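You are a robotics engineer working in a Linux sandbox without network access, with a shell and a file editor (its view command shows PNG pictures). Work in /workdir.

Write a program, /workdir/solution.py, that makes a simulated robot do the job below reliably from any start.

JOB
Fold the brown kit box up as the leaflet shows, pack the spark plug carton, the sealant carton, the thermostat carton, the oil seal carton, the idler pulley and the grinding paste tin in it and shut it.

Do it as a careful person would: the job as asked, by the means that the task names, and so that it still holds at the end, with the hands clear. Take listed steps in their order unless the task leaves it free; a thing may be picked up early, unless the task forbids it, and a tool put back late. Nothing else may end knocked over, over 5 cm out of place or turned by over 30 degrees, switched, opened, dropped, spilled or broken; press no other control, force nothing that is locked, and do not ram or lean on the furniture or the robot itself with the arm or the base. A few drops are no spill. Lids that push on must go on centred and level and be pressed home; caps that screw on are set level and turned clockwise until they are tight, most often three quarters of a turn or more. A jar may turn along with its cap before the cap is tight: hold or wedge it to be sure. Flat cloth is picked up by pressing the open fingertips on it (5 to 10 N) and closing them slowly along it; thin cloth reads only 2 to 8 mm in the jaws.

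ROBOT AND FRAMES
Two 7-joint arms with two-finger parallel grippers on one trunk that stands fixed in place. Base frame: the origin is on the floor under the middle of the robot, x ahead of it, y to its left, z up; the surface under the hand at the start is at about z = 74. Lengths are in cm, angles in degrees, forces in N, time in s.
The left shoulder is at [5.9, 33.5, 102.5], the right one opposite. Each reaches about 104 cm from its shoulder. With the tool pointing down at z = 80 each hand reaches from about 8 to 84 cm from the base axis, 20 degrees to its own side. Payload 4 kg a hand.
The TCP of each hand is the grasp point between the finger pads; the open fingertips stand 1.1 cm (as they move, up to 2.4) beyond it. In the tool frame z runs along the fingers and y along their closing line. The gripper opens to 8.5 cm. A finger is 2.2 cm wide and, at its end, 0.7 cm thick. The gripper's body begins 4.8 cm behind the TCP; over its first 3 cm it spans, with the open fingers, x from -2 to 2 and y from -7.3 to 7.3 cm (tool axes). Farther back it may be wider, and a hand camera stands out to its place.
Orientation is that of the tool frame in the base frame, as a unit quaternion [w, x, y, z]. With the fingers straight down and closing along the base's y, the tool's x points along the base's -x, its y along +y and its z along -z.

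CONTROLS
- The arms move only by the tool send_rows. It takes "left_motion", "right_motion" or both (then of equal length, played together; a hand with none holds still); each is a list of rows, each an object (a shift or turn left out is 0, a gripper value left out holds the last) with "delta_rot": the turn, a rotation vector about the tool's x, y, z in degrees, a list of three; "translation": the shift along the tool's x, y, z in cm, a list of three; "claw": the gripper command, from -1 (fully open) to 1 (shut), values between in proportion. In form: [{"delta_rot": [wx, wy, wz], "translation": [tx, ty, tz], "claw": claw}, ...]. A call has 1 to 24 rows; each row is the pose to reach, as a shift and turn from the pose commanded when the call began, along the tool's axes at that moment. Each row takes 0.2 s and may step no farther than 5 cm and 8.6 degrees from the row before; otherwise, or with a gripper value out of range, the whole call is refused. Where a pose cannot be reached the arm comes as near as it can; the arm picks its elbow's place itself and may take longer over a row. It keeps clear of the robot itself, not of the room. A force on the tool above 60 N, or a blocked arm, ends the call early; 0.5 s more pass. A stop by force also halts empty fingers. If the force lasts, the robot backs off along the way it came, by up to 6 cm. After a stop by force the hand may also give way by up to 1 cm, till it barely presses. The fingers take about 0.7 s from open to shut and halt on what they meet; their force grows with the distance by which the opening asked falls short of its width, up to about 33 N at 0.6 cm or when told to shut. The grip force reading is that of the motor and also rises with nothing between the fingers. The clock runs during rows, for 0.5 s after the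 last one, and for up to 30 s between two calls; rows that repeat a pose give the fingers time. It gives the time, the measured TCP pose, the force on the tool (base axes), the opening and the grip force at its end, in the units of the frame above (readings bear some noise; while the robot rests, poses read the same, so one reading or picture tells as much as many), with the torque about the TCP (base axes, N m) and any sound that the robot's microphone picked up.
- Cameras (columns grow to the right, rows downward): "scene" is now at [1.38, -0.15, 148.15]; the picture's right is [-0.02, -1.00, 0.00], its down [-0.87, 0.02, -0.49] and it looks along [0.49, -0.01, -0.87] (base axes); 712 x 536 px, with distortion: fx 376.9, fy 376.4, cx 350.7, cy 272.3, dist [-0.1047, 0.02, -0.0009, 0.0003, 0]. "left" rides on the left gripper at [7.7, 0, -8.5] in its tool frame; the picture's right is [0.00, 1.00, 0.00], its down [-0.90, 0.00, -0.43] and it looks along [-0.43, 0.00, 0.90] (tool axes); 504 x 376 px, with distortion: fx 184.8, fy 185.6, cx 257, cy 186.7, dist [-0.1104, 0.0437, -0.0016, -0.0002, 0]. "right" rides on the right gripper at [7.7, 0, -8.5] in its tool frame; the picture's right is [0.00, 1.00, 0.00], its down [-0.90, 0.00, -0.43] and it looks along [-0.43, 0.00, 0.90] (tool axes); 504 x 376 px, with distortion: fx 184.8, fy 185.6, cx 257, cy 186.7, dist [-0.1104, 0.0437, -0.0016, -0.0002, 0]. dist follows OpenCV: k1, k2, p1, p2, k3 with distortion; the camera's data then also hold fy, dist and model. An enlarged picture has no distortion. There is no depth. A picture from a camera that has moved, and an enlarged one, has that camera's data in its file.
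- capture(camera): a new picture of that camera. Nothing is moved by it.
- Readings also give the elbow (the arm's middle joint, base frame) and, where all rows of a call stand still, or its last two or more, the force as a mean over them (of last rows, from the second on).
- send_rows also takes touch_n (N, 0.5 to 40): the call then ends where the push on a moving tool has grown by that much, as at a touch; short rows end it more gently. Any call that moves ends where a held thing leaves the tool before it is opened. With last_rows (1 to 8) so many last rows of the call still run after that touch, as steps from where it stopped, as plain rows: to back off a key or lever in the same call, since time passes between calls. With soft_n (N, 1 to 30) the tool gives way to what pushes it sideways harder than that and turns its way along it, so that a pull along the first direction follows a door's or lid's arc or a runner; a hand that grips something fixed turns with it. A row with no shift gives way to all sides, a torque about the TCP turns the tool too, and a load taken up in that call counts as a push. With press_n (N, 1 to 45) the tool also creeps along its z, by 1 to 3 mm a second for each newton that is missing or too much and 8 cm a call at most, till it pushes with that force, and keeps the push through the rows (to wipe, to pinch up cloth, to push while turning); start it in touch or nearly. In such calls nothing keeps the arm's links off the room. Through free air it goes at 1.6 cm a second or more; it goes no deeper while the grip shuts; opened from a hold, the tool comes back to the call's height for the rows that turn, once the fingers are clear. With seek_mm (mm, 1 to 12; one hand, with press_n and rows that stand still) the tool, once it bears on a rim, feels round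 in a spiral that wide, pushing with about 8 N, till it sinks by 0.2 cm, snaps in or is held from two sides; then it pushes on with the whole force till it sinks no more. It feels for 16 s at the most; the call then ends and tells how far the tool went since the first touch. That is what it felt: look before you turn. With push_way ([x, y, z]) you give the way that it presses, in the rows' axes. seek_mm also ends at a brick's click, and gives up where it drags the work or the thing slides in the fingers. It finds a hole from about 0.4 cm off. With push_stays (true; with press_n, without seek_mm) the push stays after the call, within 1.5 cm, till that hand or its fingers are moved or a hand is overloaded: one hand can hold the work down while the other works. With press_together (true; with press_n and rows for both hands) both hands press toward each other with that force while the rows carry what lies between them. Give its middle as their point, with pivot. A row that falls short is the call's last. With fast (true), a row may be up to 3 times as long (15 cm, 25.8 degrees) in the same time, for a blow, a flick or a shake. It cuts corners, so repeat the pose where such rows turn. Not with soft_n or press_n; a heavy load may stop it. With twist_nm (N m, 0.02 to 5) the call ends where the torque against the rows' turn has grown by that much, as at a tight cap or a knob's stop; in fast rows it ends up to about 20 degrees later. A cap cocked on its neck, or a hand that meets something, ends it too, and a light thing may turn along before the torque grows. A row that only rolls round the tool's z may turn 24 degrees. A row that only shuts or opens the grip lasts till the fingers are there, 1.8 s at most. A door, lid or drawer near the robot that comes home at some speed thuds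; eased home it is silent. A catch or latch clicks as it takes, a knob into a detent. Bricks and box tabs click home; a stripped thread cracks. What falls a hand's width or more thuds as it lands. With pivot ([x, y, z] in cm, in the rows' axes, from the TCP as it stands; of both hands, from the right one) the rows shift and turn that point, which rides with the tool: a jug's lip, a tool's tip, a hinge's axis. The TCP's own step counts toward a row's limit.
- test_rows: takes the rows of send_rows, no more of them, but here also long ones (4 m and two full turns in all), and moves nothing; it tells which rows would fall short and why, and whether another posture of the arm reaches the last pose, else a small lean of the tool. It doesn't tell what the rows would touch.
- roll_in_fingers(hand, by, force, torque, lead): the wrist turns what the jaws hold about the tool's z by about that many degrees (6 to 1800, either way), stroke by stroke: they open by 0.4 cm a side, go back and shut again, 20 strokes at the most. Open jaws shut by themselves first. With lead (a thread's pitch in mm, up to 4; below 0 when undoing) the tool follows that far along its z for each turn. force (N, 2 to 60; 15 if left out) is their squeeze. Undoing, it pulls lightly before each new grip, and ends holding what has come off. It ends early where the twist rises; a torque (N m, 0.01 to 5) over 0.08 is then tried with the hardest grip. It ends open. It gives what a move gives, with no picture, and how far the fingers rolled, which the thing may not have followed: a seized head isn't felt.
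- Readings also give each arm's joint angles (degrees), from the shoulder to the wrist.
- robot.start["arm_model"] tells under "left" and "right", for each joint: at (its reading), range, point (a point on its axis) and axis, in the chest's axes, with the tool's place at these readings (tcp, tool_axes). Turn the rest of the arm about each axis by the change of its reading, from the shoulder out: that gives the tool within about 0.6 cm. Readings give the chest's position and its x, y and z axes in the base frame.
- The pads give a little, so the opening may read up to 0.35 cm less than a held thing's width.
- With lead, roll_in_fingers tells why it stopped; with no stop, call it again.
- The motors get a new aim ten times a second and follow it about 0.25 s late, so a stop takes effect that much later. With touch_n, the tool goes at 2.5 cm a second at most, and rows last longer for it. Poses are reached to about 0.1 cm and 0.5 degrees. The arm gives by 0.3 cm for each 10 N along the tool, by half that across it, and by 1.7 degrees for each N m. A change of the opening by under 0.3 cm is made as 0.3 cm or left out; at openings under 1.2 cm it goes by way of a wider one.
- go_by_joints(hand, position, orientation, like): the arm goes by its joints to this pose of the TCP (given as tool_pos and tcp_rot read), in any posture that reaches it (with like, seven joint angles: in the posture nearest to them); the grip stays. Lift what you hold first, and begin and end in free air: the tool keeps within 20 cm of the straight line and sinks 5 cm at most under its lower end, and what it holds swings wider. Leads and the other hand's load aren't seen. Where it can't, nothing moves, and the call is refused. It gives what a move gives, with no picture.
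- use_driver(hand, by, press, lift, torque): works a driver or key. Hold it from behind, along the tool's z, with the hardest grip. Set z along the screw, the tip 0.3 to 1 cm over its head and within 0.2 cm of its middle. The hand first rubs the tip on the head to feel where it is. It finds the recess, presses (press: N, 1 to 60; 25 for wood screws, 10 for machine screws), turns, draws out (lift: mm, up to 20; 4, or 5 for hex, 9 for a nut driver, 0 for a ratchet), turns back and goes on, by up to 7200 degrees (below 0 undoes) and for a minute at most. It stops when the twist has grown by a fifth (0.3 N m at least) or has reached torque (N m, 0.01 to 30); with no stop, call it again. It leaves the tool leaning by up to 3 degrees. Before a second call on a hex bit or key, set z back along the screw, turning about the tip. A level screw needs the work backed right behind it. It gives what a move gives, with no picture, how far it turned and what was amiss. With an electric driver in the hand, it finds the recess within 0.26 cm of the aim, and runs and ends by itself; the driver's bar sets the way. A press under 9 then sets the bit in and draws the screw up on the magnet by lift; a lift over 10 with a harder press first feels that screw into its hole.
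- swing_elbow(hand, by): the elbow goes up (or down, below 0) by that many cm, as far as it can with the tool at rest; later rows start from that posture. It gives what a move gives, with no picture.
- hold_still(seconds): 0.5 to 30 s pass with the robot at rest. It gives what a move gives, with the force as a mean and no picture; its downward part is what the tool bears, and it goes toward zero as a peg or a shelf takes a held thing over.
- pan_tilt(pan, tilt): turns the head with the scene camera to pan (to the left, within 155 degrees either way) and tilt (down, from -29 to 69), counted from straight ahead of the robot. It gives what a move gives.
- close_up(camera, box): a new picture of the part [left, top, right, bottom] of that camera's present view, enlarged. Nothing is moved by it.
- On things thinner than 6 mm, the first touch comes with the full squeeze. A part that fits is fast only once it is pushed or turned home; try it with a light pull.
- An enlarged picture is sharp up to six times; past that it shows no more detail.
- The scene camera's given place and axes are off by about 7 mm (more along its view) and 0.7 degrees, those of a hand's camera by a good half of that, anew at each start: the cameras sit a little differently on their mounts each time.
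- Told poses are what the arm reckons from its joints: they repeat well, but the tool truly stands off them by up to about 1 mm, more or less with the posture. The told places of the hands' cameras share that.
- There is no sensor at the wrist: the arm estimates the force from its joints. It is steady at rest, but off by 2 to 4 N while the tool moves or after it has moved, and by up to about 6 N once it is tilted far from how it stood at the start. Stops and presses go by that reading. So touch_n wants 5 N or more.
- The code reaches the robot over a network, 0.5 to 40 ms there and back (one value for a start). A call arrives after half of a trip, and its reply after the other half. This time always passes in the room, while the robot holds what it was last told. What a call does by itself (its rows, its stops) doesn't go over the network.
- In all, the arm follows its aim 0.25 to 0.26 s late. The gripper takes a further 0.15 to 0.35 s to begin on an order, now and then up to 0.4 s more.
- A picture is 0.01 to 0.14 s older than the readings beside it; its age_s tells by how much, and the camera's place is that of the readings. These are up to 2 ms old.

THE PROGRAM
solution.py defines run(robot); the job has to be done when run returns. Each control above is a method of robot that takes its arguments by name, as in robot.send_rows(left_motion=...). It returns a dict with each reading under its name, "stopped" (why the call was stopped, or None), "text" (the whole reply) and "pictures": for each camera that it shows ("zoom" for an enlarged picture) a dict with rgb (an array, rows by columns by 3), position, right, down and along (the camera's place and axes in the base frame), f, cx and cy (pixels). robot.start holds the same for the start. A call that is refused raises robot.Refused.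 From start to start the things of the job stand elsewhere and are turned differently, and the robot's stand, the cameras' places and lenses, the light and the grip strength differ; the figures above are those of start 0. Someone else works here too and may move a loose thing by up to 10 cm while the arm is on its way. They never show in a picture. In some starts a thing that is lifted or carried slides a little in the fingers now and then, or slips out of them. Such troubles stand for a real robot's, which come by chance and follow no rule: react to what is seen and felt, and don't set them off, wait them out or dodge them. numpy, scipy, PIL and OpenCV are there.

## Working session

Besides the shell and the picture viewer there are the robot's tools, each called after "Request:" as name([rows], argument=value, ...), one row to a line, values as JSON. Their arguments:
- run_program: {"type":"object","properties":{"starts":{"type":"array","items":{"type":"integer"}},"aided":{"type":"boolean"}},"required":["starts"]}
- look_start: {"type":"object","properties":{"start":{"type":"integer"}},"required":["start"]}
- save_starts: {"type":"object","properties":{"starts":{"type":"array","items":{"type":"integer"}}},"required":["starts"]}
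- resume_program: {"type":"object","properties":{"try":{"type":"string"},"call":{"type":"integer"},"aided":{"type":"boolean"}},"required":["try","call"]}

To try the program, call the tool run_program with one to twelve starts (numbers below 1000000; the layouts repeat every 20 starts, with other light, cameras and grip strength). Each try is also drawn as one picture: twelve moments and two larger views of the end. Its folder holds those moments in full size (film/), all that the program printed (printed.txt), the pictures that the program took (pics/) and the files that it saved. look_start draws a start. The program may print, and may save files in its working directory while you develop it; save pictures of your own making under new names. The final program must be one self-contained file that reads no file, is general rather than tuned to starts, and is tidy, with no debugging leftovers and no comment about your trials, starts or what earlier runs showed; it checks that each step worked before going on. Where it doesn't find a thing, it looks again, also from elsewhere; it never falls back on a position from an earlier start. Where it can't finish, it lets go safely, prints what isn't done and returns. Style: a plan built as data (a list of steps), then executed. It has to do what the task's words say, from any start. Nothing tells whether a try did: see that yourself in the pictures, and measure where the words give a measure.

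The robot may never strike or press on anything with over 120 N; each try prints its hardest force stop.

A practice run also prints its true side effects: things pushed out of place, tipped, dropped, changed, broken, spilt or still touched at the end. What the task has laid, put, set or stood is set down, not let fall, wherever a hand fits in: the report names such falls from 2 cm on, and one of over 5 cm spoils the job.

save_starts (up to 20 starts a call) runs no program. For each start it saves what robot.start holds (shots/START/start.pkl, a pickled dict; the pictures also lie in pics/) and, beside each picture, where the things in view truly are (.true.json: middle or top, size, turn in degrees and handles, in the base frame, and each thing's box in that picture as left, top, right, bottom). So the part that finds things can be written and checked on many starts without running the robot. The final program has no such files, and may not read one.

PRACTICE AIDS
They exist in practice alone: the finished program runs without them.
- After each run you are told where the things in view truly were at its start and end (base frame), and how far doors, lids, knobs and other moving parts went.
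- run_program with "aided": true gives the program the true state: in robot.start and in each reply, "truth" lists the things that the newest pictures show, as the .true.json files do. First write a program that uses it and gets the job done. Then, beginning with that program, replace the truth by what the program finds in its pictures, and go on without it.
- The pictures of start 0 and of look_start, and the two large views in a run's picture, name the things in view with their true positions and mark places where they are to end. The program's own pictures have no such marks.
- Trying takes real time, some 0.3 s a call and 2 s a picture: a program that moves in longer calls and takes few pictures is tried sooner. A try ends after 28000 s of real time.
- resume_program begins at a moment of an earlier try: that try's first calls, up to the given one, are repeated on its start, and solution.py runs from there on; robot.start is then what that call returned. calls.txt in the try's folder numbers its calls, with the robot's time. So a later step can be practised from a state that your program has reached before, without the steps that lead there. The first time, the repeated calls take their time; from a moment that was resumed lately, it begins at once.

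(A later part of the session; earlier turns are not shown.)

Request:
run_program(starts=[333,334,335,336,337,338,339,340], aided=true)

```text
start 333: the program ran to its end; ended at 677 s after 346 calls; force stops 0; side effects: none; picture: runs/106_start333/film.png
truly, at the start (base frame, cm): brown kit box middle [54.2, -9.8, 74.1], turned -16.0 degrees; spark plug carton middle [33.9, 20.4, 75.2], turned 150.0 degrees; brown kit box inside top [54.3, -9.6, 74.3], turned -16.0 degrees; sealant carton middle [70.5, 26.9, 75.1], turned -173.0 degrees; thermostat carton middle [46.5, -51.8, 75.4], turned -62.0 degrees; oil seal carton middle [46.7, -33.0, 74.9], turned -148.0 degrees; idler pulley middle [60.9, -54.7, 75.2], turned -82.0 degrees; grinding paste tin middle [47.0, 29.8, 75.2], turned 78.0 degrees; brown kit box inner wall middle [49.7, -25.9, 74.1], turned to -0.0 degrees (shut 90.0, open 0.0); brown kit box wall top middle [50.5, -23.1, 74.1], turned to -0.0 degrees (shut 90.0, open 0.0); brown kit box left lid wing middle [48.2, 14.2, 74.1], turned to 0.0 degrees (shut 90.0, open 0.0); brown kit box left back ear middle [44.3, 4.2, 74.1], turned to 0.0 degrees (shut 90.0, open 0.0); brown kit box front wall middle [51.3, -20.2, 74.1], turned to -0.0 degrees (shut 90.0, open 0.0); brown kit box left front ear middle [38.5, -16.5, 74.1], turned to -0.0 degrees (shut 90.0, open 0.0); brown kit box lid middle [59.9, 10.6, 74.1], turned to 0.0 degrees (shut 90.0, open 0.0); brown kit box back wall middle [57.1, 0.7, 74.1], turned to -0.0 degrees (shut 90.0, open 0.0)
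truly, at the end (base frame, cm): brown kit box middle [53.1, -10.9, 74.1], turned 1.0 degrees; brown kit box wall top middle [53.2, -18.8, 79.5], turned to 82.0 degrees (shut 90.0, open 0.0); brown kit box front wall middle [53.2, -19.1, 76.8], turned to 89.5 degrees (shut 90.0, open 0.0); brown kit box inner wall middle [53.2, -18.4, 76.9], turned to 97.2 degrees (shut 90.0, open 0.0); brown kit box lid flap middle [53.2, -18.0, 76.9], turned to 87.8 degrees (shut 90.0, open 0.0); brown kit box left front ear middle [45.4, -18.9, 76.8], turned to 89.6 degrees (shut 90.0, open 0.0); brown kit box lid middle [53.1, -10.3, 79.3], turned to 92.2 degrees (shut 90.0, open 0.0); brown kit box left lid wing middle [42.9, -10.8, 77.3], turned to 90.2 degrees (shut 90.0, open 0.0); brown kit box left side middle [42.4, -11.1, 76.8], turned to 89.4 degrees (shut 90.0, open 0.0); brown kit box right lid wing middle [63.2, -10.5, 77.3], turned to 90.4 degrees (shut 90.0, open 0.0); brown kit box right side middle [63.7, -10.8, 76.8], turned to 89.4 degrees (shut 90.0, open 0.0); brown kit box back wall middle [52.9, -2.7, 76.8], turned to 88.8 degrees (shut 90.0, open 0.0); brown kit box left back ear middle [45.2, -3.2, 76.8], turned to 89.5 degrees (shut 90.0, open 0.0); leaflet middle [84.6, -15.3, 87.3], turned -91.0 degrees
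truly, parts that move: brown kit box inner wall turns from 90 (shut) to 0 (open) degrees: -0 at the start, -0 to 129.8 on the way, 97.2 at the end; brown kit box wall top turns from 90 (shut) to 0 (open) degrees: -0 at the start, -0 to 82.2 on the way, 82 at the end; brown kit box left lid wing turns from 90 (shut) to 0 (open) degrees: 0 at the start, 0 to 159.8 on the way, 90.2 at the end; brown kit box left back ear turns from 90 (shut) to 0 (open) degrees: 0 at the start, -77.1 to 158.7 on the way, 89.5 at the end; brown kit box front wall turns from 90 (shut) to 0 (open) degrees: -0 at the start, -0.1 to 90.5 on the way, 89.5 at the end; brown kit box left front ear turns from 90 (shut) to 0 (open) degrees: -0 at the start, -77.2 to 158.5 on the way, 89.6 at the end; brown kit box lid turns from 90 (shut) to 0 (open) degrees: 0 at the start, -0.9 to 92.2 on the way, 92.2 at the end; brown kit box back wall turns from 90 (shut) to 0 (open) degrees: -0 at the start, -0.1 to 90.5 on the way, 88.8 at the end
pack the sealant carton: the fingers hold 0.0 cm, which is not the sealant carton

start 334: the program ran to its end; ended at 666 s after 349 calls; force stops 0; side effects: none; picture: runs/106_start334/film.png
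truly, at the start (base frame, cm): brown kit box middle [51.3, -8.8, 74.1], turned 0.0 degrees; spark plug carton middle [46.2, 29.4, 75.2], turned 51.0 degrees; brown kit box inside top [51.3, -8.6, 74.3], turned 0.0 degrees; sealant carton middle [78.3, 13.9, 75.1], turned -90.0 degrees; thermostat carton middle [51.9, -34.8, 75.4], turned 114.0 degrees; oil seal carton middle [50.4, -45.0, 74.9], turned -107.0 degrees; idler pulley middle [72.3, -51.9, 75.2], turned 116.0 degrees; grinding paste tin middle [73.8, 28.5, 75.2], turned -51.0 degrees; brown kit box left lid wing middle [39.2, 12.7, 74.1], turned to 0.0 degrees (shut 90.0, open 0.0); brown kit box lid middle [51.4, 12.3, 74.1], turned to 0.0 degrees (shut 90.0, open 0.0); brown kit box inner wall middle [51.2, -25.6, 74.2], turned to 0.0 degrees (shut 90.0, open 0.0); brown kit box wall top middle [51.3, -22.6, 74.2], turned to 0.0 degrees (shut 90.0, open 0.0); brown kit box back wall middle [51.4, 2.0, 74.1], turned to -0.0 degrees (shut 90.0, open 0.0); brown kit box left back ear middle [38.1, 2.0, 74.1], turned to 0.0 degrees (shut 90.0, open 0.0); brown kit box left front ear middle [38.0, -19.5, 74.1], turned to -0.0 degrees (shut 90.0, open 0.0); brown kit box lid flap middle [51.5, 22.2, 74.1], turned to -0.0 degrees (shut 90.0, open 0.0)
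truly, at the end (base frame, cm): brown kit box middle [53.1, -5.6, 74.1], turned 5.0 degrees; brown kit box wall top middle [53.8, -13.5, 79.5], turned to 82.6 degrees (shut 90.0, open 0.0); brown kit box front wall middle [53.8, -13.8, 76.8], turned to 89.5 degrees (shut 90.0, open 0.0); brown kit box inner wall middle [53.8, -13.1, 76.9], turned to 96.5 degrees (shut 90.0, open 0.0); brown kit box lid flap middle [53.7, -12.6, 76.6], turned to 85.1 degrees (shut 90.0, open 0.0); brown kit box left front ear middle [46.1, -14.1, 76.8], turned to 89.6 degrees (shut 90.0, open 0.0); brown kit box lid middle [53.1, -4.9, 79.1], turned to 94.7 degrees (shut 90.0, open 0.0); brown kit box left side middle [42.5, -6.5, 76.8], turned to 89.7 degrees (shut 90.0, open 0.0); brown kit box right side middle [63.8, -4.7, 76.8], turned to 89.7 degrees (shut 90.0, open 0.0); brown kit box left lid wing middle [42.9, -6.0, 77.1], turned to 89.9 degrees (shut 90.0, open 0.0); brown kit box right lid wing middle [63.2, -4.3, 77.1], turned to 91.8 degrees (shut 90.0, open 0.0); brown kit box back wall middle [52.4, 2.6, 76.8], turned to 87.8 degrees (shut 90.0, open 0.0); brown kit box left back ear middle [44.8, 1.5, 76.8], turned to 89.8 degrees (shut 90.0, open 0.0); leaflet middle [93.9, -10.8, 87.3], turned -93.0 degrees
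truly, parts that move: brown kit box left lid wing turns from 90 (shut) to 0 (open) degrees: 0 at the start, 0 to 159.2 on the way, 89.9 at the end; brown kit box lid turns from 90 (shut) to 0 (open) degrees: 0 at the start, -0.9 to 94.7 on the way, 94.7 at the end; brown kit box inner wall turns from 90 (shut) to 0 (open) degrees: 0 at the start, 0 to 131.8 on the way, 96.5 at the end; brown kit box wall top turns from 90 (shut) to 0 (open) degrees: 0 at the start, -0.5 to 83 on the way, 82.6 at the end; brown kit box back wall turns from 90 (shut) to 0 (open) degrees: -0 at the start, -0.1 to 90.5 on the way, 87.8 at the end; brown kit box left back ear turns from 90 (shut) to 0 (open) degrees: 0 at the start, -78.2 to 158.3 on the way, 89.8 at the end; brown kit box left front ear turns from 90 (shut) to 0 (open) degrees: -0 at the start, -78.3 to 158.8 on the way, 89.6 at the end; brown kit box lid flap turns from 90 (shut) to 0 (open) degrees: -0 at the start, -2.2 to 114.8 on the way, 85.1 at the end
pack the idler pulley: stopped in row 5 (right hand): the held thing left the tool; the commanded pose is now the measured one

start 335: the program ran to its end; ended at 471 s after 210 calls; force stops 0; side effects: none; picture: runs/106_start335/film.png
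truly, at the start (base frame, cm): brown kit box middle [54.8, -5.9, 74.1], turned 4.0 degrees; spark plug carton middle [83.3, 24.9, 75.2], turned 76.0 degrees; brown kit box inside top [54.8, -5.7, 74.3], turned 4.0 degrees; sealant carton middle [64.7, 34.9, 75.1], turned 55.0 degrees; thermostat carton middle [85.9, -36.7, 75.4], turned 34.0 degrees; oil seal carton middle [77.8, -48.5, 74.9], turned 93.0 degrees; idler pulley middle [63.1, -38.0, 75.2], turned -107.0 degrees; grinding paste tin middle [49.6, 37.4, 75.2], turned -113.0 degrees; short boot middle [46.8, -68.7, 74.9], turned 0.0 degrees; short boot middle [51.1, -74.7, 74.9], turned -180.0 degrees; brown kit box lid flap middle [52.6, 25.0, 74.1], turned to 0.0 degrees (shut 90.0, open 0.0); brown kit box lid middle [53.3, 15.2, 74.1], turned to 0.0 degrees (shut 90.0, open 0.0); brown kit box left lid wing middle [41.1, 14.7, 74.1], turned to 0.0 degrees (shut 90.0, open 0.0); short boot middle [58.8, -65.2, 74.9], turned -180.0 degrees; brown kit box right lid wing middle [65.5, 16.4, 74.1], turned to 0.0 degrees (shut 90.0, open 0.0); brown kit box back wall middle [54.1, 4.9, 74.1], turned to -0.0 degrees (shut 90.0, open 0.0)
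truly, at the end (base frame, cm): brown kit box middle [55.9, -7.7, 74.1], turned 1.0 degrees; spark plug carton middle [91.8, 22.4, 75.2], turned 76.0 degrees; brown kit box inside top [55.9, -7.5, 74.3], turned 1.0 degrees; sealant carton middle [64.7, 34.9, 75.1], turned 55.0 degrees; thermostat carton middle [85.9, -36.7, 75.4], turned 34.0 degrees; oil seal carton middle [77.8, -48.5, 74.9], turned 93.0 degrees; idler pulley middle [63.1, -38.0, 75.2], turned -107.0 degrees; grinding paste tin middle [49.6, 37.4, 75.2], turned -113.0 degrees; brown kit box lid flap middle [55.2, 21.2, 80.3], turned to 65.3 degrees (shut 90.0, open 0.0); brown kit box wall top middle [56.1, -15.6, 79.5], turned to 82.1 degrees (shut 90.0, open 0.0); brown kit box lid middle [55.4, 13.2, 76.7], turned to -0.4 degrees (shut 90.0, open 0.0); brown kit box front wall middle [56.1, -15.9, 76.8], turned to 89.5 degrees (shut 90.0, open 0.0); brown kit box right lid wing middle [65.6, 13.3, 78.8], turned to 90.9 degrees (shut 90.0, open 0.0); brown kit box left lid wing middle [45.2, 12.9, 78.8], turned to 90.2 degrees (shut 90.0, open 0.0); brown kit box inner wall middle [56.1, -15.2, 76.9], turned to 97.1 degrees (shut 90.0, open 0.0); brown kit box left front ear middle [48.3, -15.7, 76.9], turned to 89.6 degrees (shut 90.0, open 0.0)
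truly, parts that move: brown kit box lid flap turns from 90 (shut) to 0 (open) degrees: 0 at the start, -1.7 to 117.4 on the way, 65.3 at the end; brown kit box lid turns from 90 (shut) to 0 (open) degrees: 0 at the start, -0.8 to 0.1 on the way, -0.4 at the end; brown kit box left lid wing turns from 90 (shut) to 0 (open) degrees: 0 at the start, 0 to 159.5 on the way, 90.2 at the end; brown kit box right lid wing turns from 90 (shut) to 0 (open) degrees: 0 at the start, 0 to 160.7 on the way, 90.9 at the end; brown kit box back wall turns from 90 (shut) to 0 (open) degrees: -0 at the start, -0.1 to 88.4 on the way, 11.6 at the end; brown kit box left back ear turns from 90 (shut) to 0 (open) degrees: 0 at the start, -77.9 to 158.1 on the way, 87 at the end; brown kit box left front ear turns from 90 (shut) to 0 (open) degrees: -0 at the start, -78 to 159.9 on the way, 89.6 at the end; brown kit box inner wall turns from 90 (shut) to 0 (open) degrees: -0 at the start, -0 to 129 on the way, 97.1 at the end
pack the spark plug carton: the fingers hold 4.9 cm, which is not the spark plug carton
pack the spark plug carton: the fingers hold 0.0 cm, which is not the spark plug carton
pack the spark plug carton: the left hand cannot get to [91.9 14.8 93. ]
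pack the spark plug carton: the spark plug carton is out of reach
pack the spark plug carton: the left hand cannot get to [91.9 14.8 93. ]
pack the spark plug carton: the spark plug carton is out of reach
Not done: pack the spark plug carton

start 336: the program ran to its end; ended at 627 s after 322 calls; force stops 0; side effects: none; picture: runs/106_start336/film.png
truly, at the start (base frame, cm): brown kit box middle [64.0, -15.6, 74.1], turned 5.0 degrees; spark plug carton middle [50.0, 26.3, 75.2], turned 63.0 degrees; brown kit box inside top [64.0, -15.5, 74.3], turned 5.0 degrees; sealant carton middle [63.5, 25.0, 75.1], turned -12.0 degrees; thermostat carton middle [53.6, -53.8, 75.4], turned -66.0 degrees; oil seal carton middle [51.3, -42.4, 74.9], turned 133.0 degrees; idler pulley middle [66.3, -43.6, 75.2], turned -29.0 degrees; grinding paste tin middle [49.5, 37.5, 75.2], turned -41.0 degrees; brown kit box left front ear middle [51.7, -27.5, 74.1], turned to -0.0 degrees (shut 90.0, open 0.0); brown kit box left side middle [50.7, -16.8, 74.1], turned to 0.0 degrees (shut 90.0, open 0.0); brown kit box front wall middle [65.0, -26.4, 74.1], turned to -0.0 degrees (shut 90.0, open 0.0); brown kit box left lid wing middle [49.9, 4.7, 74.1], turned to 0.0 degrees (shut 90.0, open 0.0); brown kit box wall top middle [65.3, -29.4, 74.1], turned to -0.0 degrees (shut 90.0, open 0.0); brown kit box inner wall middle [65.5, -32.3, 74.1], turned to -0.0 degrees (shut 90.0, open 0.0); brown kit box lid middle [62.1, 5.4, 74.1], turned to 0.0 degrees (shut 90.0, open 0.0); brown kit box lid flap middle [61.2, 15.2, 74.1], turned to 0.0 degrees (shut 90.0, open 0.0)
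truly, at the end (base frame, cm): brown kit box middle [55.5, -15.2, 74.1], turned 1.0 degrees; brown kit box wall top middle [55.6, -23.0, 79.5], turned to 81.9 degrees (shut 90.0, open 0.0); brown kit box front wall middle [55.6, -23.3, 76.8], turned to 89.5 degrees (shut 90.0, open 0.0); brown kit box inner wall middle [55.6, -22.6, 76.9], turned to 97.2 degrees (shut 90.0, open 0.0); brown kit box lid flap middle [55.6, -22.2, 76.8], turned to 86.1 degrees (shut 90.0, open 0.0); brown kit box left front ear middle [47.9, -23.1, 76.8], turned to 89.6 degrees (shut 90.0, open 0.0); brown kit box lid middle [55.5, -14.5, 79.3], turned to 93.7 degrees (shut 90.0, open 0.0); brown kit box left lid wing middle [45.3, -14.9, 77.2], turned to 90.1 degrees (shut 90.0, open 0.0); brown kit box left side middle [44.9, -15.3, 76.8], turned to 89.5 degrees (shut 90.0, open 0.0); brown kit box right lid wing middle [65.7, -14.6, 77.2], turned to 91.3 degrees (shut 90.0, open 0.0); brown kit box right side middle [66.2, -15.0, 76.8], turned to 89.5 degrees (shut 90.0, open 0.0); brown kit box back wall middle [55.4, -6.9, 76.8], turned to 87.7 degrees (shut 90.0, open 0.0); brown kit box left back ear middle [47.7, -7.4, 76.8], turned to 89.6 degrees (shut 90.0, open 0.0); short boot middle [53.8, -70.2, 74.9], turned -180.0 degrees; short boot middle [41.8, -73.7, 74.9], turned 0.0 degrees; leaflet middle [94.2, -2.2, 87.3], turned -98.0 degrees
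truly, parts that move: brown kit box left front ear turns from 90 (shut) to 0 (open) degrees: -0 at the start, -76.5 to 160.2 on the way, 89.6 at the end; brown kit box left side turns from 90 (shut) to 0 (open) degrees: 0 at the start, 0 to 160.5 on the way, 89.5 at the end; brown kit box front wall turns from 90 (shut) to 0 (open) degrees: -0 at the start, -0.1 to 90.5 on the way, 89.5 at the end; brown kit box left lid wing turns from 90 (shut) to 0 (open) degrees: 0 at the start, 0 to 159.5 on the way, 90.1 at the end; brown kit box wall top turns from 90 (shut) to 0 (open) degrees: -0 at the start, -0 to 82.2 on the way, 81.9 at the end; brown kit box inner wall turns from 90 (shut) to 0 (open) degrees: -0 at the start, -0 to 125.7 on the way, 97.2 at the end; brown kit box lid turns from 90 (shut) to 0 (open) degrees: 0 at the start, -1 to 93.7 on the way, 93.7 at the end; brown kit box lid flap turns from 90 (shut) to 0 (open) degrees: 0 at the start, -2.1 to 116.9 on the way, 86.1 at the end

start 337: the program ran to its end; ended at 669 s after 339 calls; force stops 0; side effects: none; picture: runs/106_start337/film.png
truly, at the start (base frame, cm): brown kit box middle [57.2, -3.2, 74.1], turned -17.0 degrees; spark plug carton middle [57.5, 33.7, 75.2], turned 176.0 degrees; brown kit box inside top [57.2, -3.0, 74.3], turned -17.0 degrees; sealant carton middle [54.1, 44.6, 75.1], turned -112.0 degrees; thermostat carton middle [54.4, -34.4, 75.4], turned 141.0 degrees; oil seal carton middle [72.4, -26.3, 74.9], turned 57.0 degrees; idler pulley middle [80.9, -28.0, 75.2], turned 97.0 degrees; grinding paste tin middle [66.3, 46.8, 75.2], turned 40.0 degrees; brown kit box inner wall middle [52.3, -19.2, 74.1], turned to -0.0 degrees (shut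 90.0, open 0.0); brown kit box wall top middle [53.1, -16.4, 74.1], turned to -0.0 degrees (shut 90.0, open 0.0); brown kit box front wall middle [54.0, -13.5, 74.1], turned to -0.0 degrees (shut 90.0, open 0.0); brown kit box left lid wing middle [51.8, 20.9, 74.1], turned to 0.0 degrees (shut 90.0, open 0.0); brown kit box left front ear middle [41.3, -9.6, 74.1], turned to -0.0 degrees (shut 90.0, open 0.0); brown kit box lid flap middle [66.3, 26.4, 74.1], turned to 0.0 degrees (shut 90.0, open 0.0); brown kit box right front ear middle [66.8, -17.4, 74.1], turned to -0.0 degrees (shut 90.0, open 0.0); brown kit box lid middle [63.4, 17.0, 74.1], turned to 0.0 degrees (shut 90.0, open 0.0)
truly, at the end (base frame, cm): brown kit box middle [57.0, -4.8, 74.1], turned 2.0 degrees; brown kit box wall top middle [57.3, -12.6, 79.5], turned to 84.6 degrees (shut 90.0, open 0.0); brown kit box front wall middle [57.3, -13.0, 76.8], turned to 89.5 degrees (shut 90.0, open 0.0); brown kit box inner wall middle [57.3, -12.3, 76.9], turned to 94.6 degrees (shut 90.0, open 0.0); brown kit box lid flap middle [57.2, -11.8, 77.0], turned to 86.7 degrees (shut 90.0, open 0.0); brown kit box left front ear middle [49.5, -12.9, 76.8], turned to 89.6 degrees (shut 90.0, open 0.0); brown kit box lid middle [57.0, -4.1, 79.3], turned to 93.2 degrees (shut 90.0, open 0.0); brown kit box right lid wing middle [67.1, -4.0, 77.3], turned to 91.7 degrees (shut 90.0, open 0.0); brown kit box left lid wing middle [46.8, -4.8, 77.3], turned to 89.5 degrees (shut 90.0, open 0.0); brown kit box left side middle [46.3, -5.2, 76.8], turned to 89.4 degrees (shut 90.0, open 0.0); brown kit box right side middle [67.7, -4.4, 76.8], turned to 89.4 degrees (shut 90.0, open 0.0); brown kit box back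 wall middle [56.7, 3.5, 76.8], turned to 87.8 degrees (shut 90.0, open 0.0); brown kit box left back ear middle [49.0, 2.8, 76.8], turned to 89.5 degrees (shut 90.0, open 0.0); short boot middle [58.8, -60.2, 74.9], turned -180.0 degrees; short boot middle [46.8, -63.7, 74.9], turned 0.0 degrees
truly, parts that move: brown kit box inner wall turns from 90 (shut) to 0 (open) degrees: -0 at the start, -0 to 132.4 on the way, 94.6 at the end; brown kit box wall top turns from 90 (shut) to 0 (open) degrees: -0 at the start, -0 to 84.9 on the way, 84.6 at the end; brown kit box front wall turns from 90 (shut) to 0 (open) degrees: -0 at the start, -0.1 to 90.5 on the way, 89.5 at the end; brown kit box left lid wing turns from 90 (shut) to 0 (open) degrees: 0 at the start, 0 to 158.9 on the way, 89.5 at the end; brown kit box left front ear turns from 90 (shut) to 0 (open) degrees: -0 at the start, -77.6 to 158.6 on the way, 89.6 at the end; brown kit box lid flap turns from 90 (shut) to 0 (open) degrees: 0 at the start, -2.1 to 114.9 on the way, 86.7 at the end; brown kit box right front ear turns from 90 (shut) to 0 (open) degrees: -0 at the start, -76.2 to 159 on the way, 89.6 at the end; brown kit box lid turns from 90 (shut) to 0 (open) degrees: 0 at the start, -0.9 to 93.2 on the way, 93.2 at the end

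start 338: the program ran to its end; ended at 656 s after 330 calls; force stops 0; side effects: none; picture: runs/106_start338/film.png
truly, at the start (base frame, cm): brown kit box middle [59.2, -15.3, 74.1], turned 3.0 degrees; spark plug carton middle [66.8, 23.4, 75.2], turned -100.0 degrees; brown kit box inside top [59.2, -15.1, 74.3], turned 3.0 degrees; sealant carton middle [77.8, 19.1, 75.1], turned -153.0 degrees; thermostat carton middle [57.8, -60.2, 75.4], turned -71.0 degrees; oil seal carton middle [59.2, -44.7, 74.9], turned -124.0 degrees; idler pulley middle [81.5, -49.3, 75.2], turned 38.0 degrees; grinding paste tin middle [57.4, 25.8, 75.2], turned 67.0 degrees; brown kit box left front ear middle [46.6, -26.8, 74.1], turned to -0.0 degrees (shut 90.0, open 0.0); brown kit box inner wall middle [60.2, -32.0, 74.1], turned to -0.0 degrees (shut 90.0, open 0.0); brown kit box wall top middle [60.0, -29.1, 74.1], turned to -0.0 degrees (shut 90.0, open 0.0); brown kit box front wall middle [59.9, -26.1, 74.1], turned to -0.0 degrees (shut 90.0, open 0.0); brown kit box left lid wing middle [45.7, 5.4, 74.1], turned to 0.0 degrees (shut 90.0, open 0.0); brown kit box left back ear middle [45.3, -5.3, 74.1], turned to 0.0 degrees (shut 90.0, open 0.0); brown kit box lid middle [57.9, 5.8, 74.1], turned to 0.0 degrees (shut 90.0, open 0.0); brown kit box left side middle [45.9, -16.1, 74.1], turned to 0.0 degrees (shut 90.0, open 0.0)
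truly, at the end (base frame, cm): brown kit box middle [57.7, -15.8, 74.1], turned 2.0 degrees; brown kit box wall top middle [57.9, -23.7, 79.5], turned to 80.8 degrees (shut 90.0, open 0.0); brown kit box front wall middle [57.9, -24.0, 76.8], turned to 89.5 degrees (shut 90.0, open 0.0); brown kit box inner wall middle [57.9, -23.3, 77.0], turned to 98.3 degrees (shut 90.0, open 0.0); brown kit box lid flap middle [57.9, -22.9, 76.9], turned to 88.1 degrees (shut 90.0, open 0.0); brown kit box left front ear middle [50.2, -23.9, 76.8], turned to 89.6 degrees (shut 90.0, open 0.0); brown kit box lid middle [57.6, -15.2, 79.3], turned to 92.0 degrees (shut 90.0, open 0.0); brown kit box right lid wing middle [67.8, -15.2, 77.3], turned to 91.1 degrees (shut 90.0, open 0.0); brown kit box left lid wing middle [47.5, -15.9, 77.3], turned to 90.5 degrees (shut 90.0, open 0.0); brown kit box left side middle [47.0, -16.2, 76.8], turned to 89.4 degrees (shut 90.0, open 0.0); brown kit box right side middle [68.3, -15.4, 76.8], turned to 89.4 degrees (shut 90.0, open 0.0); brown kit box back wall middle [57.4, -7.6, 76.8], turned to 89.1 degrees (shut 90.0, open 0.0); brown kit box left back ear middle [49.6, -8.3, 76.8], turned to 89.6 degrees (shut 90.0, open 0.0); short boot middle [58.7, -75.2, 74.9], turned -180.0 degrees; leaflet middle [97.1, -21.9, 87.3], turned -98.0 degrees; short boot middle [46.8, -78.7, 74.9], turned 0.0 degrees
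truly, parts that move: brown kit box left front ear turns from 90 (shut) to 0 (open) degrees: -0 at the start, -78.1 to 159.1 on the way, 89.6 at the end; brown kit box inner wall turns from 90 (shut) to 0 (open) degrees: -0 at the start, -0 to 128.3 on the way, 98.3 at the end; brown kit box wall top turns from 90 (shut) to 0 (open) degrees: -0 at the start, -0 to 81.1 on the way, 80.8 at the end; brown kit box front wall turns from 90 (shut) to 0 (open) degrees: -0 at the start, -0.1 to 90.5 on the way, 89.5 at the end; brown kit box left lid wing turns from 90 (shut) to 0 (open) degrees: 0 at the start, 0 to 160.1 on the way, 90.5 at the end; brown kit box left back ear turns from 90 (shut) to 0 (open) degrees: 0 at the start, -78.1 to 158.8 on the way, 89.6 at the end; brown kit box lid turns from 90 (shut) to 0 (open) degrees: 0 at the start, -0.9 to 92 on the way, 92 at the end; brown kit box left side turns from 90 (shut) to 0 (open) degrees: 0 at the start, 0 to 161 on the way, 89.4 at the end

start 339: the program ran to its end; ended at 659 s after 331 calls; force stops 0; side effects: none; picture: runs/106_start339/film.png
truly, at the start (base frame, cm): brown kit box middle [54.2, -25.7, 74.1], turned 7.0 degrees; spark plug carton middle [71.6, 24.4, 75.2], turned 169.0 degrees; brown kit box inside top [54.2, -25.5, 74.3], turned 7.0 degrees; sealant carton middle [58.5, 17.1, 75.1], turned 33.0 degrees; thermostat carton middle [69.5, -53.6, 75.4], turned 145.0 degrees; oil seal carton middle [46.5, -56.5, 74.9], turned 161.0 degrees; idler pulley middle [59.3, -52.8, 75.2], turned 126.0 degrees; grinding paste tin middle [47.5, 26.3, 75.2], turned 91.0 degrees; brown kit box front wall middle [55.5, -36.5, 74.1], turned to -0.0 degrees (shut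 90.0, open 0.0); brown kit box wall top middle [55.9, -39.4, 74.1], turned to -0.0 degrees (shut 90.0, open 0.0); brown kit box left front ear middle [42.3, -38.0, 74.1], turned to -0.0 degrees (shut 90.0, open 0.0); brown kit box inner wall middle [56.2, -42.3, 74.1], turned to -0.0 degrees (shut 90.0, open 0.0); brown kit box left side middle [41.0, -27.3, 74.1], turned to 0.0 degrees (shut 90.0, open 0.0); brown kit box left lid wing middle [39.4, -5.9, 74.1], turned to 0.0 degrees (shut 90.0, open 0.0); brown kit box right front ear middle [68.7, -34.8, 74.1], turned to -0.0 degrees (shut 90.0, open 0.0); brown kit box lid flap middle [50.4, 5.0, 74.1], turned to 0.0 degrees (shut 90.0, open 0.0)
truly, at the end (base frame, cm): brown kit box middle [52.2, -15.7, 74.1], turned 2.0 degrees; brown kit box wall top middle [52.4, -23.6, 79.5], turned to 82.7 degrees (shut 90.0, open 0.0); brown kit box front wall middle [52.4, -23.9, 76.8], turned to 89.5 degrees (shut 90.0, open 0.0); brown kit box inner wall middle [52.4, -23.2, 76.9], turned to 96.4 degrees (shut 90.0, open 0.0); brown kit box lid flap middle [52.4, -22.8, 76.9], turned to 86.5 degrees (shut 90.0, open 0.0); brown kit box left front ear middle [44.7, -23.8, 76.8], turned to 89.6 degrees (shut 90.0, open 0.0); brown kit box lid middle [52.1, -15.0, 79.3], turned to 93.3 degrees (shut 90.0, open 0.0); brown kit box right lid wing middle [62.3, -15.0, 77.3], turned to 91.2 degrees (shut 90.0, open 0.0); brown kit box left lid wing middle [42.0, -15.7, 77.3], turned to 91.1 degrees (shut 90.0, open 0.0); brown kit box right side middle [62.8, -15.4, 76.8], turned to 89.5 degrees (shut 90.0, open 0.0); brown kit box left side middle [41.5, -16.1, 76.8], turned to 89.5 degrees (shut 90.0, open 0.0); brown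 kit box back wall middle [51.9, -7.5, 76.8], turned to 87.7 degrees (shut 90.0, open 0.0); brown kit box left back ear middle [44.2, -8.2, 76.8], turned to 89.5 degrees (shut 90.0, open 0.0); leaflet middle [85.6, -29.0, 87.3], turned -88.0 degrees; short boot middle [53.7, -80.2, 74.9], turned -180.0 degrees
truly, parts that move: brown kit box front wall turns from 90 (shut) to 0 (open) degrees: -0 at the start, -0.1 to 90.5 on the way, 89.5 at the end; brown kit box wall top turns from 90 (shut) to 0 (open) degrees: -0 at the start, -0 to 83 on the way, 82.7 at the end; brown kit box left front ear turns from 90 (shut) to 0 (open) degrees: -0 at the start, -78.9 to 160.4 on the way, 89.6 at the end; brown kit box inner wall turns from 90 (shut) to 0 (open) degrees: -0 at the start, -0 to 131.9 on the way, 96.4 at the end; brown kit box left side turns from 90 (shut) to 0 (open) degrees: 0 at the start, 0 to 161.2 on the way, 89.5 at the end; brown kit box left lid wing turns from 90 (shut) to 0 (open) degrees: 0 at the start, 0 to 161.5 on the way, 91.1 at the end; brown kit box right front ear turns from 90 (shut) to 0 (open) degrees: -0 at the start, -73.6 to 159.8 on the way, 89.6 at the end; brown kit box lid flap turns from 90 (shut) to 0 (open) degrees: 0 at the start, -2.2 to 116.3 on the way, 86.5 at the end

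start 340: the program ran to its end; ended at 665 s after 340 calls; force stops 0; side effects: none; picture: runs/106_start340/film.png
truly, at the start (base frame, cm): brown kit box middle [44.8, -8.1, 74.1], turned -21.0 degrees; spark plug carton middle [35.8, 31.9, 75.2], turned -159.0 degrees; brown kit box inside top [44.8, -8.0, 74.3], turned -21.0 degrees; sealant carton middle [56.2, 38.7, 75.1], turned 147.0 degrees; thermostat carton middle [62.9, -29.7, 75.4], turned 69.0 degrees; oil seal carton middle [32.6, -38.1, 74.9], turned -117.0 degrees; idler pulley middle [51.4, -37.9, 75.2], turned 179.0 degrees; grinding paste tin middle [42.7, 40.8, 75.2], turned 43.0 degrees; brown kit box right front ear middle [53.2, -23.0, 74.1], turned to -0.0 degrees (shut 90.0, open 0.0); brown kit box wall top middle [39.7, -21.0, 74.1], turned to -0.0 degrees (shut 90.0, open 0.0); brown kit box front wall middle [40.8, -18.2, 74.1], turned to -0.0 degrees (shut 90.0, open 0.0); brown kit box inner wall middle [38.7, -23.7, 74.1], turned to -0.0 degrees (shut 90.0, open 0.0); brown kit box left lid wing middle [41.2, 16.3, 74.1], turned to 0.0 degrees (shut 90.0, open 0.0); brown kit box right side middle [57.2, -13.0, 74.1], turned to 0.0 degrees (shut 90.0, open 0.0); brown kit box lid middle [52.5, 11.5, 74.1], turned to 0.0 degrees (shut 90.0, open 0.0); brown kit box left back ear middle [36.3, 6.7, 74.1], turned to 0.0 degrees (shut 90.0, open 0.0)
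truly, at the end (base frame, cm): brown kit box middle [42.9, -9.6, 74.1], turned -1.0 degrees; brown kit box wall top middle [42.9, -17.5, 79.5], turned to 89.5 degrees (shut 90.0, open 0.0); brown kit box front wall middle [42.8, -17.8, 76.8], turned to 89.5 degrees (shut 90.0, open 0.0); brown kit box inner wall middle [42.9, -17.1, 76.9], turned to 89.7 degrees (shut 90.0, open 0.0); brown kit box lid flap middle [42.9, -16.7, 76.9], turned to 87.6 degrees (shut 90.0, open 0.0); brown kit box left front ear middle [35.1, -17.4, 76.8], turned to 89.6 degrees (shut 90.0, open 0.0); brown kit box lid middle [43.0, -9.0, 79.3], turned to 92.4 degrees (shut 90.0, open 0.0); brown kit box left lid wing middle [32.8, -9.2, 77.2], turned to 91.2 degrees (shut 90.0, open 0.0); brown kit box right lid wing middle [53.1, -9.4, 77.2], turned to 91.2 degrees (shut 90.0, open 0.0); brown kit box left side middle [32.3, -9.5, 76.8], turned to 89.4 degrees (shut 90.0, open 0.0); brown kit box right side middle [53.6, -9.7, 76.8], turned to 89.4 degrees (shut 90.0, open 0.0); brown kit box back wall middle [43.0, -1.4, 76.8], turned to 88.7 degrees (shut 90.0, open 0.0); brown kit box left back ear middle [35.3, -1.7, 76.8], turned to 89.5 degrees (shut 90.0, open 0.0); short boot middle [38.8, -65.2, 74.9], turned -180.0 degrees; leaflet middle [75.7, -0.2, 87.3], turned -102.0 degrees; short boot middle [26.8, -68.7, 74.9], turned 0.0 degrees
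truly, parts that move: brown kit box right front ear turns from 90 (shut) to 0 (open) degrees: -0 at the start, -76.9 to 157.9 on the way, 89.6 at the end; brown kit box wall top turns from 90 (shut) to 0 (open) degrees: -0 at the start, -1.4 to 91 on the way, 89.5 at the end; brown kit box front wall turns from 90 (shut) to 0 (open) degrees: -0 at the start, -0.1 to 90.5 on the way, 89.5 at the end; brown kit box inner wall turns from 90 (shut) to 0 (open) degrees: -0 at the start, -0 to 131.7 on the way, 89.7 at the end; brown kit box left lid wing turns from 90 (shut) to 0 (open) degrees: 0 at the start, 0 to 161.3 on the way, 91.2 at the end; brown kit box right side turns from 90 (shut) to 0 (open) degrees: 0 at the start, 0 to 160.6 on the way, 89.4 at the end; brown kit box lid turns from 90 (shut) to 0 (open) degrees: 0 at the start, -0.9 to 92.4 on the way, 92.4 at the end; brown kit box left back ear turns from 90 (shut) to 0 (open) degrees: 0 at the start, -78.4 to 159.2 on the way, 89.5 at the end
pack the sealant carton: the fingers hold 0.0 cm, which is not the sealant carton
```

```bash
cd /workdir; sed -n '/#19/,$p' runs/106_start335/log.txt | cut -c1-200 | head -50; grep -n "^[0-9]* ark plug" runs/106_start335/joints.txt | head -30 | cut -c1-160; ls runs/106_start335/view* | tail -1
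```

```text
#19 pack the spark plug carton call 159 t=374
    part 48 spark p True score 0.78 at [83.4 25. ] err [0.1 0.1 1. ] z1.2 tilt 0
    look 49 agree 0.97 moved [ 0.01 -0.01  0.1 ] err [ 0.06 -0.05  0.16]
      held 164 [-0.1  0.1  0.3] yaw -1 tilt 0 w7.20 [ 2. -1.  2.]
      held 165 [-0.1 -0.1 -0.2] yaw -1 tilt 0 w4.88 [2. 1. 1.]
!! pack the spark plug carton: the fingers hold 4.9 cm, which is not the spark plug carton
    look 51 agree 1.00 moved [0.   0.   0.06] err [ 0.06 -0.05  0.22]
    part 52 spark p True score 0.82 at [83.3 25.1] err [0.1 0.1 0. ] z1.2 tilt 0
    part 53 spark p True score 0.82 at [83.3 25.1] err [0.1 0.1 0. ] z1.2 tilt 0
    grip [0.  0.  0.  0.  1.  3.6]
      held 179 [-0.6  8.6  2.4] yaw 0 tilt 0 w8.21 [ 0.  1. -1.]
      held 180 [-0.6  8.6  1.2] yaw 0 tilt 0 w0.00 [ 0. -0.  1.]
!! pack the spark plug carton: the fingers hold 0.0 cm, which is not the spark plug carton
    look 55 agree 1.00 moved [-0.01  0.01 -0.  ] err [ 0.06 -0.03  0.21]
    part 56 spark p True score 0.79 at [91.9 22.5] err [0.1 0.1 0. ] z1.2 tilt 0
!! pack the spark plug carton: the left hand cannot get to [91.9 14.8 93. ]
!! pack the spark plug carton: the spark plug carton is out of reach
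    look 58 agree 0.99 moved [ 0.02 -0.02 -0.01] err [ 0.07 -0.05  0.21]
    part 59 spark p True score 0.82 at [91.9 22.5] err [0.1 0.1 0. ] z1.2 tilt 0
!! pack the spark plug carton: the left hand cannot get to [91.9 14.8 93. ]
!! pack the spark plug carton: the spark plug carton is out of reach
!! Not done: pack the spark plug carton
runs/106_start335/view059.pkl
```

```bash
cd /workdir && wc -l src/* && cat src/g_pack.py
```

```text
  164 src/a_base.py
  385 src/b_eyes.py
  212 src/c_arms.py
  141 src/d_work.py
  162 src/e_ready.py
  299 src/f_fold.py
  242 src/g_pack.py
  100 src/g_right.py
   84 src/h_run.py
 1789 total

# ---------------------------------------------------------------- packing

# A grip in a part's own frame: the hand camera's bearing, the lean about the closing line, the
# lean across it, the shift toward the camera, the fingertips' height and the opening to spare.
Grip = namedtuple('Grip', 'bearing lean side shift depth spare')
# A part is set down at the first point of its track, then slid along it; the fingers close across.
Slot = namedtuple('Slot', 'across shift track')
EMPTY = 1.2
SLOTS = {
    'spark plug carton': Slot('x', 0, [(-4.2, 1), (-6.3, 3.1)]),
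    'sealant carton': Slot('y', 1.8, [(3.4, 3.3), (3.4, 5.95)]),
    'thermostat carton': Slot('x', 0, [(3.8, -1), (6.1, 1.6)]),
    'oil seal carton': Slot('x', 0, [(0, -3.4), (0.4, -4.15), (6.4, -4.15), (6.4, -3.85)]),
    'idler pulley': Slot('x', 0, [(-1.2, -3.6), (-2.2, -4.05), (-6.1, -4.05), (-6.1, -3.9)]),
    'grinding paste tin': Slot('y', 0, [(-0.3, -0.6)])}


def in_box(work, place):
    x, y, _ = work.box.local(place.world(0 * Z))
    return bool(work.angles.get('front wall')) and abs(x) < 10 and abs(y) < 7.5


def grip_pose(work, name, grip, place, spare=None):
    """The hand on a part that lies at this place; with no opening to spare it is shut."""
    width = PARTS[name].width
    axes = turn(Z, grip.bearing) @ upright(X)
    tip = axes[:, 0] * grip.shift + Z * (grip.depth + CARD * in_box(work, place))
    axes = turn(axes[:, 1], grip.lean) @ turn(axes[:, 0], grip.side) @ axes
    return tip_at(tip, axes, width).opened(SHUT if spare is None else min(WIDE, width + spare)).placed(place)


def hover(work, name, grip):
    pose = grip_pose(work, name, grip, work.parts[name], WIDE)
    return pose.shifted(-8.5 * pose.axes[:, 2])


def nearer_hand(work, name):
    return 'left' if work.box.local(work.parts[name].world(0 * Z))[1] > 6 else 'right'


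def shifts(part):
    """A long carton can also be held near an end, clear of what lies beside it."""
    return (0, 1.8, -1.8, 3.5, -3.5) if part.length > part.width else (0,)


def choose_grip(work, name, hand):
    """The most upright grip that is within reach, holds the part well and leaves room for the hand."""
    part, place, blocks = PARTS[name], work.parts[name], work.blocks(name)
    period = 15 if part.band is None else 90 if part.length == part.width else 180
    options = []
    for bearing, lean, side, shift, spare in product(
            range(0, 360, period), range(-30, 31, 6), range(-18, 19, 6), shifts(part), (2.6, 1.4, 0.8)):
        swung, slope = swing(hand, place.yaw + bearing), abs(sin(side))
        depth = max(min(1.0, part.height / 3), slope * (part.width / 2 + 1) + 0.15)
        hold = part.height - depth - slope * part.width / 2
        if swung <= 100 and hold > 0.3:
            cost = (0.002 * swung + 0.03 * abs(lean) + 0.06 * abs(side) + 3 * max(0, 0.9 - hold)
                    + 0.2 * abs(shift - SLOTS[name].shift) + 0.35 * (2.6 - spare) ** 2)
            options.append((cost, Grip(bearing, lean, side, shift, depth, spare)))
    best = (np.inf, None)
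    for cost, grip in sorted(options):
        if cost >= best[0]:
            break
        poses = [grip_pose(work, name, grip, place, spare) for spare in (grip.spare, 0)]
        if in_reach(hand, poses[0]):
            gap = min(block.gap(pose.body()) for block in blocks for pose in poses)
            best = min(best, (cost + 3 * max(0, 1 - gap) + 10 * max(0, -gap), grip))
    if best[1] is None:
        raise Trouble(f'the {name} is out of reach')
    return best[1]


def on_table(work, points):
    """Which points are neither before the table's edge nor behind the leaflet."""
    behind, along, _ = np.moveaxis(work.leaflet.local(points), -1, 0)
    return ((behind < 0) | (np.abs(along) > 21)) & (work.edge.local(points)[..., 0] > -1)


def lookalikes(work, name):
    """The places of the other parts that can be taken for this one. Only cartons differ plainly in colour."""
    return [place for other, place in work.parts.items()
            if other != name and not (PARTS[name].band and PARTS[other].band)]


def underside(part):
    """A part that lies face down shows no band and no print, and of its rings only a bore."""
    if part.band:
        return part._replace(band=part.colour, marks={})
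    return part._replace(marks={r: colour for r, colour in part.marks.items() if colour == DARK}, likeness=0.6)


def spot_part(work, view, name, near, span, surer=0.0):
    """Look for a part that lies flat in a view, and note its place. Tells whether it was there."""
    def allowed(points):
        off = [np.hypot(points[..., 0] - place.x, points[..., 1] - place.y) > 3 for place in ruled_out]
        return (span <= 5) | (on_table(work, points) & np.all(off, 0))

    def match(face):
        score, place = find_part(view, face, near, span, CARD * in_box(work, near), allowed)
        return score - face.likeness, place

    faces, ruled_out = [PARTS[name]], work.vacant[name]
    if name in work.fumbled:
        faces, ruled_out = faces + [underside(PARTS[name])], ruled_out + lookalikes(work, name)
    margin, place = max(map(match, faces))
    if margin > surer:
        work.parts[name] = place
    return margin > surer


def locate(work, name, view=None):
    """Search the table for a part: with the scene camera, then from elsewhere with the hands' cameras."""
    if spot_part(work, view or work.survey(), name, Place(58, -8, 0), 66):
        return
    for x, y in ((0, 0), (0, 35), (0, -30), (18, 35), (18, -30)):
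        hand = 'left' if y > 0 else 'right'
        goal = at(x, y, 22, upright(own_side(hand)), WIDE).placed(work.box)
        work.travel({hand: goal, OTHER[hand]: parked(OTHER[hand])})
        if spot_part(work, work.view(hand), name, Place(*goal.tcp[:2], 0), 28):
            return
    raise Trouble(f'the {name} is not to be seen')


def sight(work, name, hand, grip=None):
    """Bring a hand over a part and measure the part's place with its camera. Gives a grip for it."""
    work.suspect = (name, True)
    for _ in range(4):
        aimed = work.parts[name]
        work.travel({hand: hover(work, name, grip or choose_grip(work, name, hand))})
        view = work.view(hand)
        if not (spot_part(work, view, name, aimed, 3) or spot_part(work, view, name, aimed, 14)):
            work.vacant[name] = [aimed]
            locate(work, name)
        elif work.parts[name].away(aimed) < 2.5:
            work.suspect = None
            return choose_grip(work, name, hand)
        grip = None
    raise Trouble(f'the {name} does not lie still')


def look_inside(work, *names):
    """Measure the places of the box and of parts in it, from where no wall hides them."""
    work.travel({'right': at(0, 5, 11, upright(-Y), WIDE).placed(work.box)})
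    work.look()
    view = work.view('right')
    for name in names:
        # Close neighbours spoil the likeness, so less of it will do where the part is known to lie.
        searches = ((work.parts[name], 3, -0.05), (work.box, 12), (work.parts[name], 0, -0.17))
        if not any(spot_part(work, view, name, *search) for search in searches):
            locate(work, name)
        if not in_box(work, work.parts[name]):
            raise Trouble(f'the {name} is not in the box')


def take(work, name, hand, grip, slack=0.45):
    """Come down round a part, gently, and shut the fingers on it and on nothing else. Gives their opening."""
    part, around = PARTS[name], grip_pose(work, name, grip, work.parts[name], grip.spare)
    work.arms.move({hand: [around.shifted(-height * around.axes[:, 2]) for height in (8.5, 3.2, 3.2)]})
    work.held = (name, hand, around.opened(SHUT))
    work.arms.lower(hand, around, slack)
    work.arms.move({hand: [work.arms.aims[hand].opened(SHUT)] * 2})
    width = work.arms.measured(hand).width
    if not any(-0.4 < width - size < 0.22 for size in (part.width, part.height) if part.width - size < slack + 0.2):
        raise Trouble(f'the fingers hold {width:.1f} cm, which is not the {name}')
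    return width


def let_go(work, hand, spare):
    pose = work.arms.aims[hand].opened(work.arms.measured(hand).width + spare)
    work.arms.move({hand: [pose] * 3 + [pose.shifted(-5 * pose.axes[:, 2])]})
    work.held = None


def carry(work, name, hand, grip, goal, slack=1.2):
    """Bring the held part to a place, with the hand as in this grip, and set it down."""
    end = grip_pose(work, name, grip, goal)
    way = [work.arms.aims[hand].shifted(Z)] + work.route(hand, end.shifted((3.3 + slack) * Z))
    work.arms.move({hand: way}, step=3.0, carrying=True)
    if work.arms.measured(hand).width < EMPTY:
        raise Trouble(f'the {name} has slipped out')
    work.arms.lower(hand, end, slack, carrying=True)
    work.parts[name] = goal
    let_go(work, hand, 1.5)


def slot_place(work, name, hand, point, bearing):
    """The place of a part that is held at this bearing, at a point of its track."""
    camera = 90 * SIDE[hand] if SLOTS[name].across == 'x' else 180
    return Place(*work.box.world((*point, 0))[:2], work.box.yaw + camera - bearing)


def slide_grip(work, name):
    """A grip high on a part in the box, so that the knuckles clear the walls."""
    part = PARTS[name]
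    bearing = wrapped(slot_place(work, name, 'right', (0, 0), 0).yaw - work.parts[name].yaw)
    if part.band:
        period = 90 if part.length == part.width else 180
        bearing = period * round(bearing / period)
    return Grip(bearing, 0, 0, SLOTS[name].shift, min(1.6, part.height - 0.7), 1.4)


def pack(work, name):
    """Carry a part into the box, then slide it to its place there with the right hand."""
    track = SLOTS[name].track
    if not in_box(work, work.parts[name]):
        hand = nearer_hand(work, name)
        grip = sight(work, name, hand)
        work.look()
        level = grip._replace(lean=np.clip(grip.lean, -18, 24), side=0, depth=min(1.0, PARTS[name].height / 3))
        take(work, name, hand, grip)
        carry(work, name, hand, level, slot_place(work, name, hand, track[0], grip.bearing))
        work.stand_aside('left')
    for tolerance in (0.6, 0.6, 1.0):
        look_inside(work, name)
        grip = slide_grip(work, name)
        places = [slot_place(work, name, 'right', point, grip.bearing) for point in track]
        short = work.parts[name].away(places[-1])
        if short < tolerance:
            return work.stand_aside('right')
        take(work, name, 'right', grip)
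        ahead = places[1:] if short > 1.5 and len(places) > 1 else places[-1:]
        way = [grip_pose(work, name, grip, place).shifted(0.1 * Z) for place in ahead]
        work.arms.move({'right': way}, step=1.0, carrying=True)
        work.parts[name] = places[-1]
        let_go(work, 'right', 0.85)
    raise Trouble(f'the {name} does not stay in its place')


def check_contents(work):
    look_inside(work, *SLOTS)
    work.stand_aside('right')


def pack_the_rest(work):
    """Look closely at each part that seems not to be in the box, and pack it if that is so."""
    for name in SLOTS:
        if not in_box(work, work.parts[name]):
            sight(work, name, nearer_hand(work, name))
            work.stand_aside(*HANDS)
        if not in_box(work, work.parts[name]):
            pack(work, name)
```

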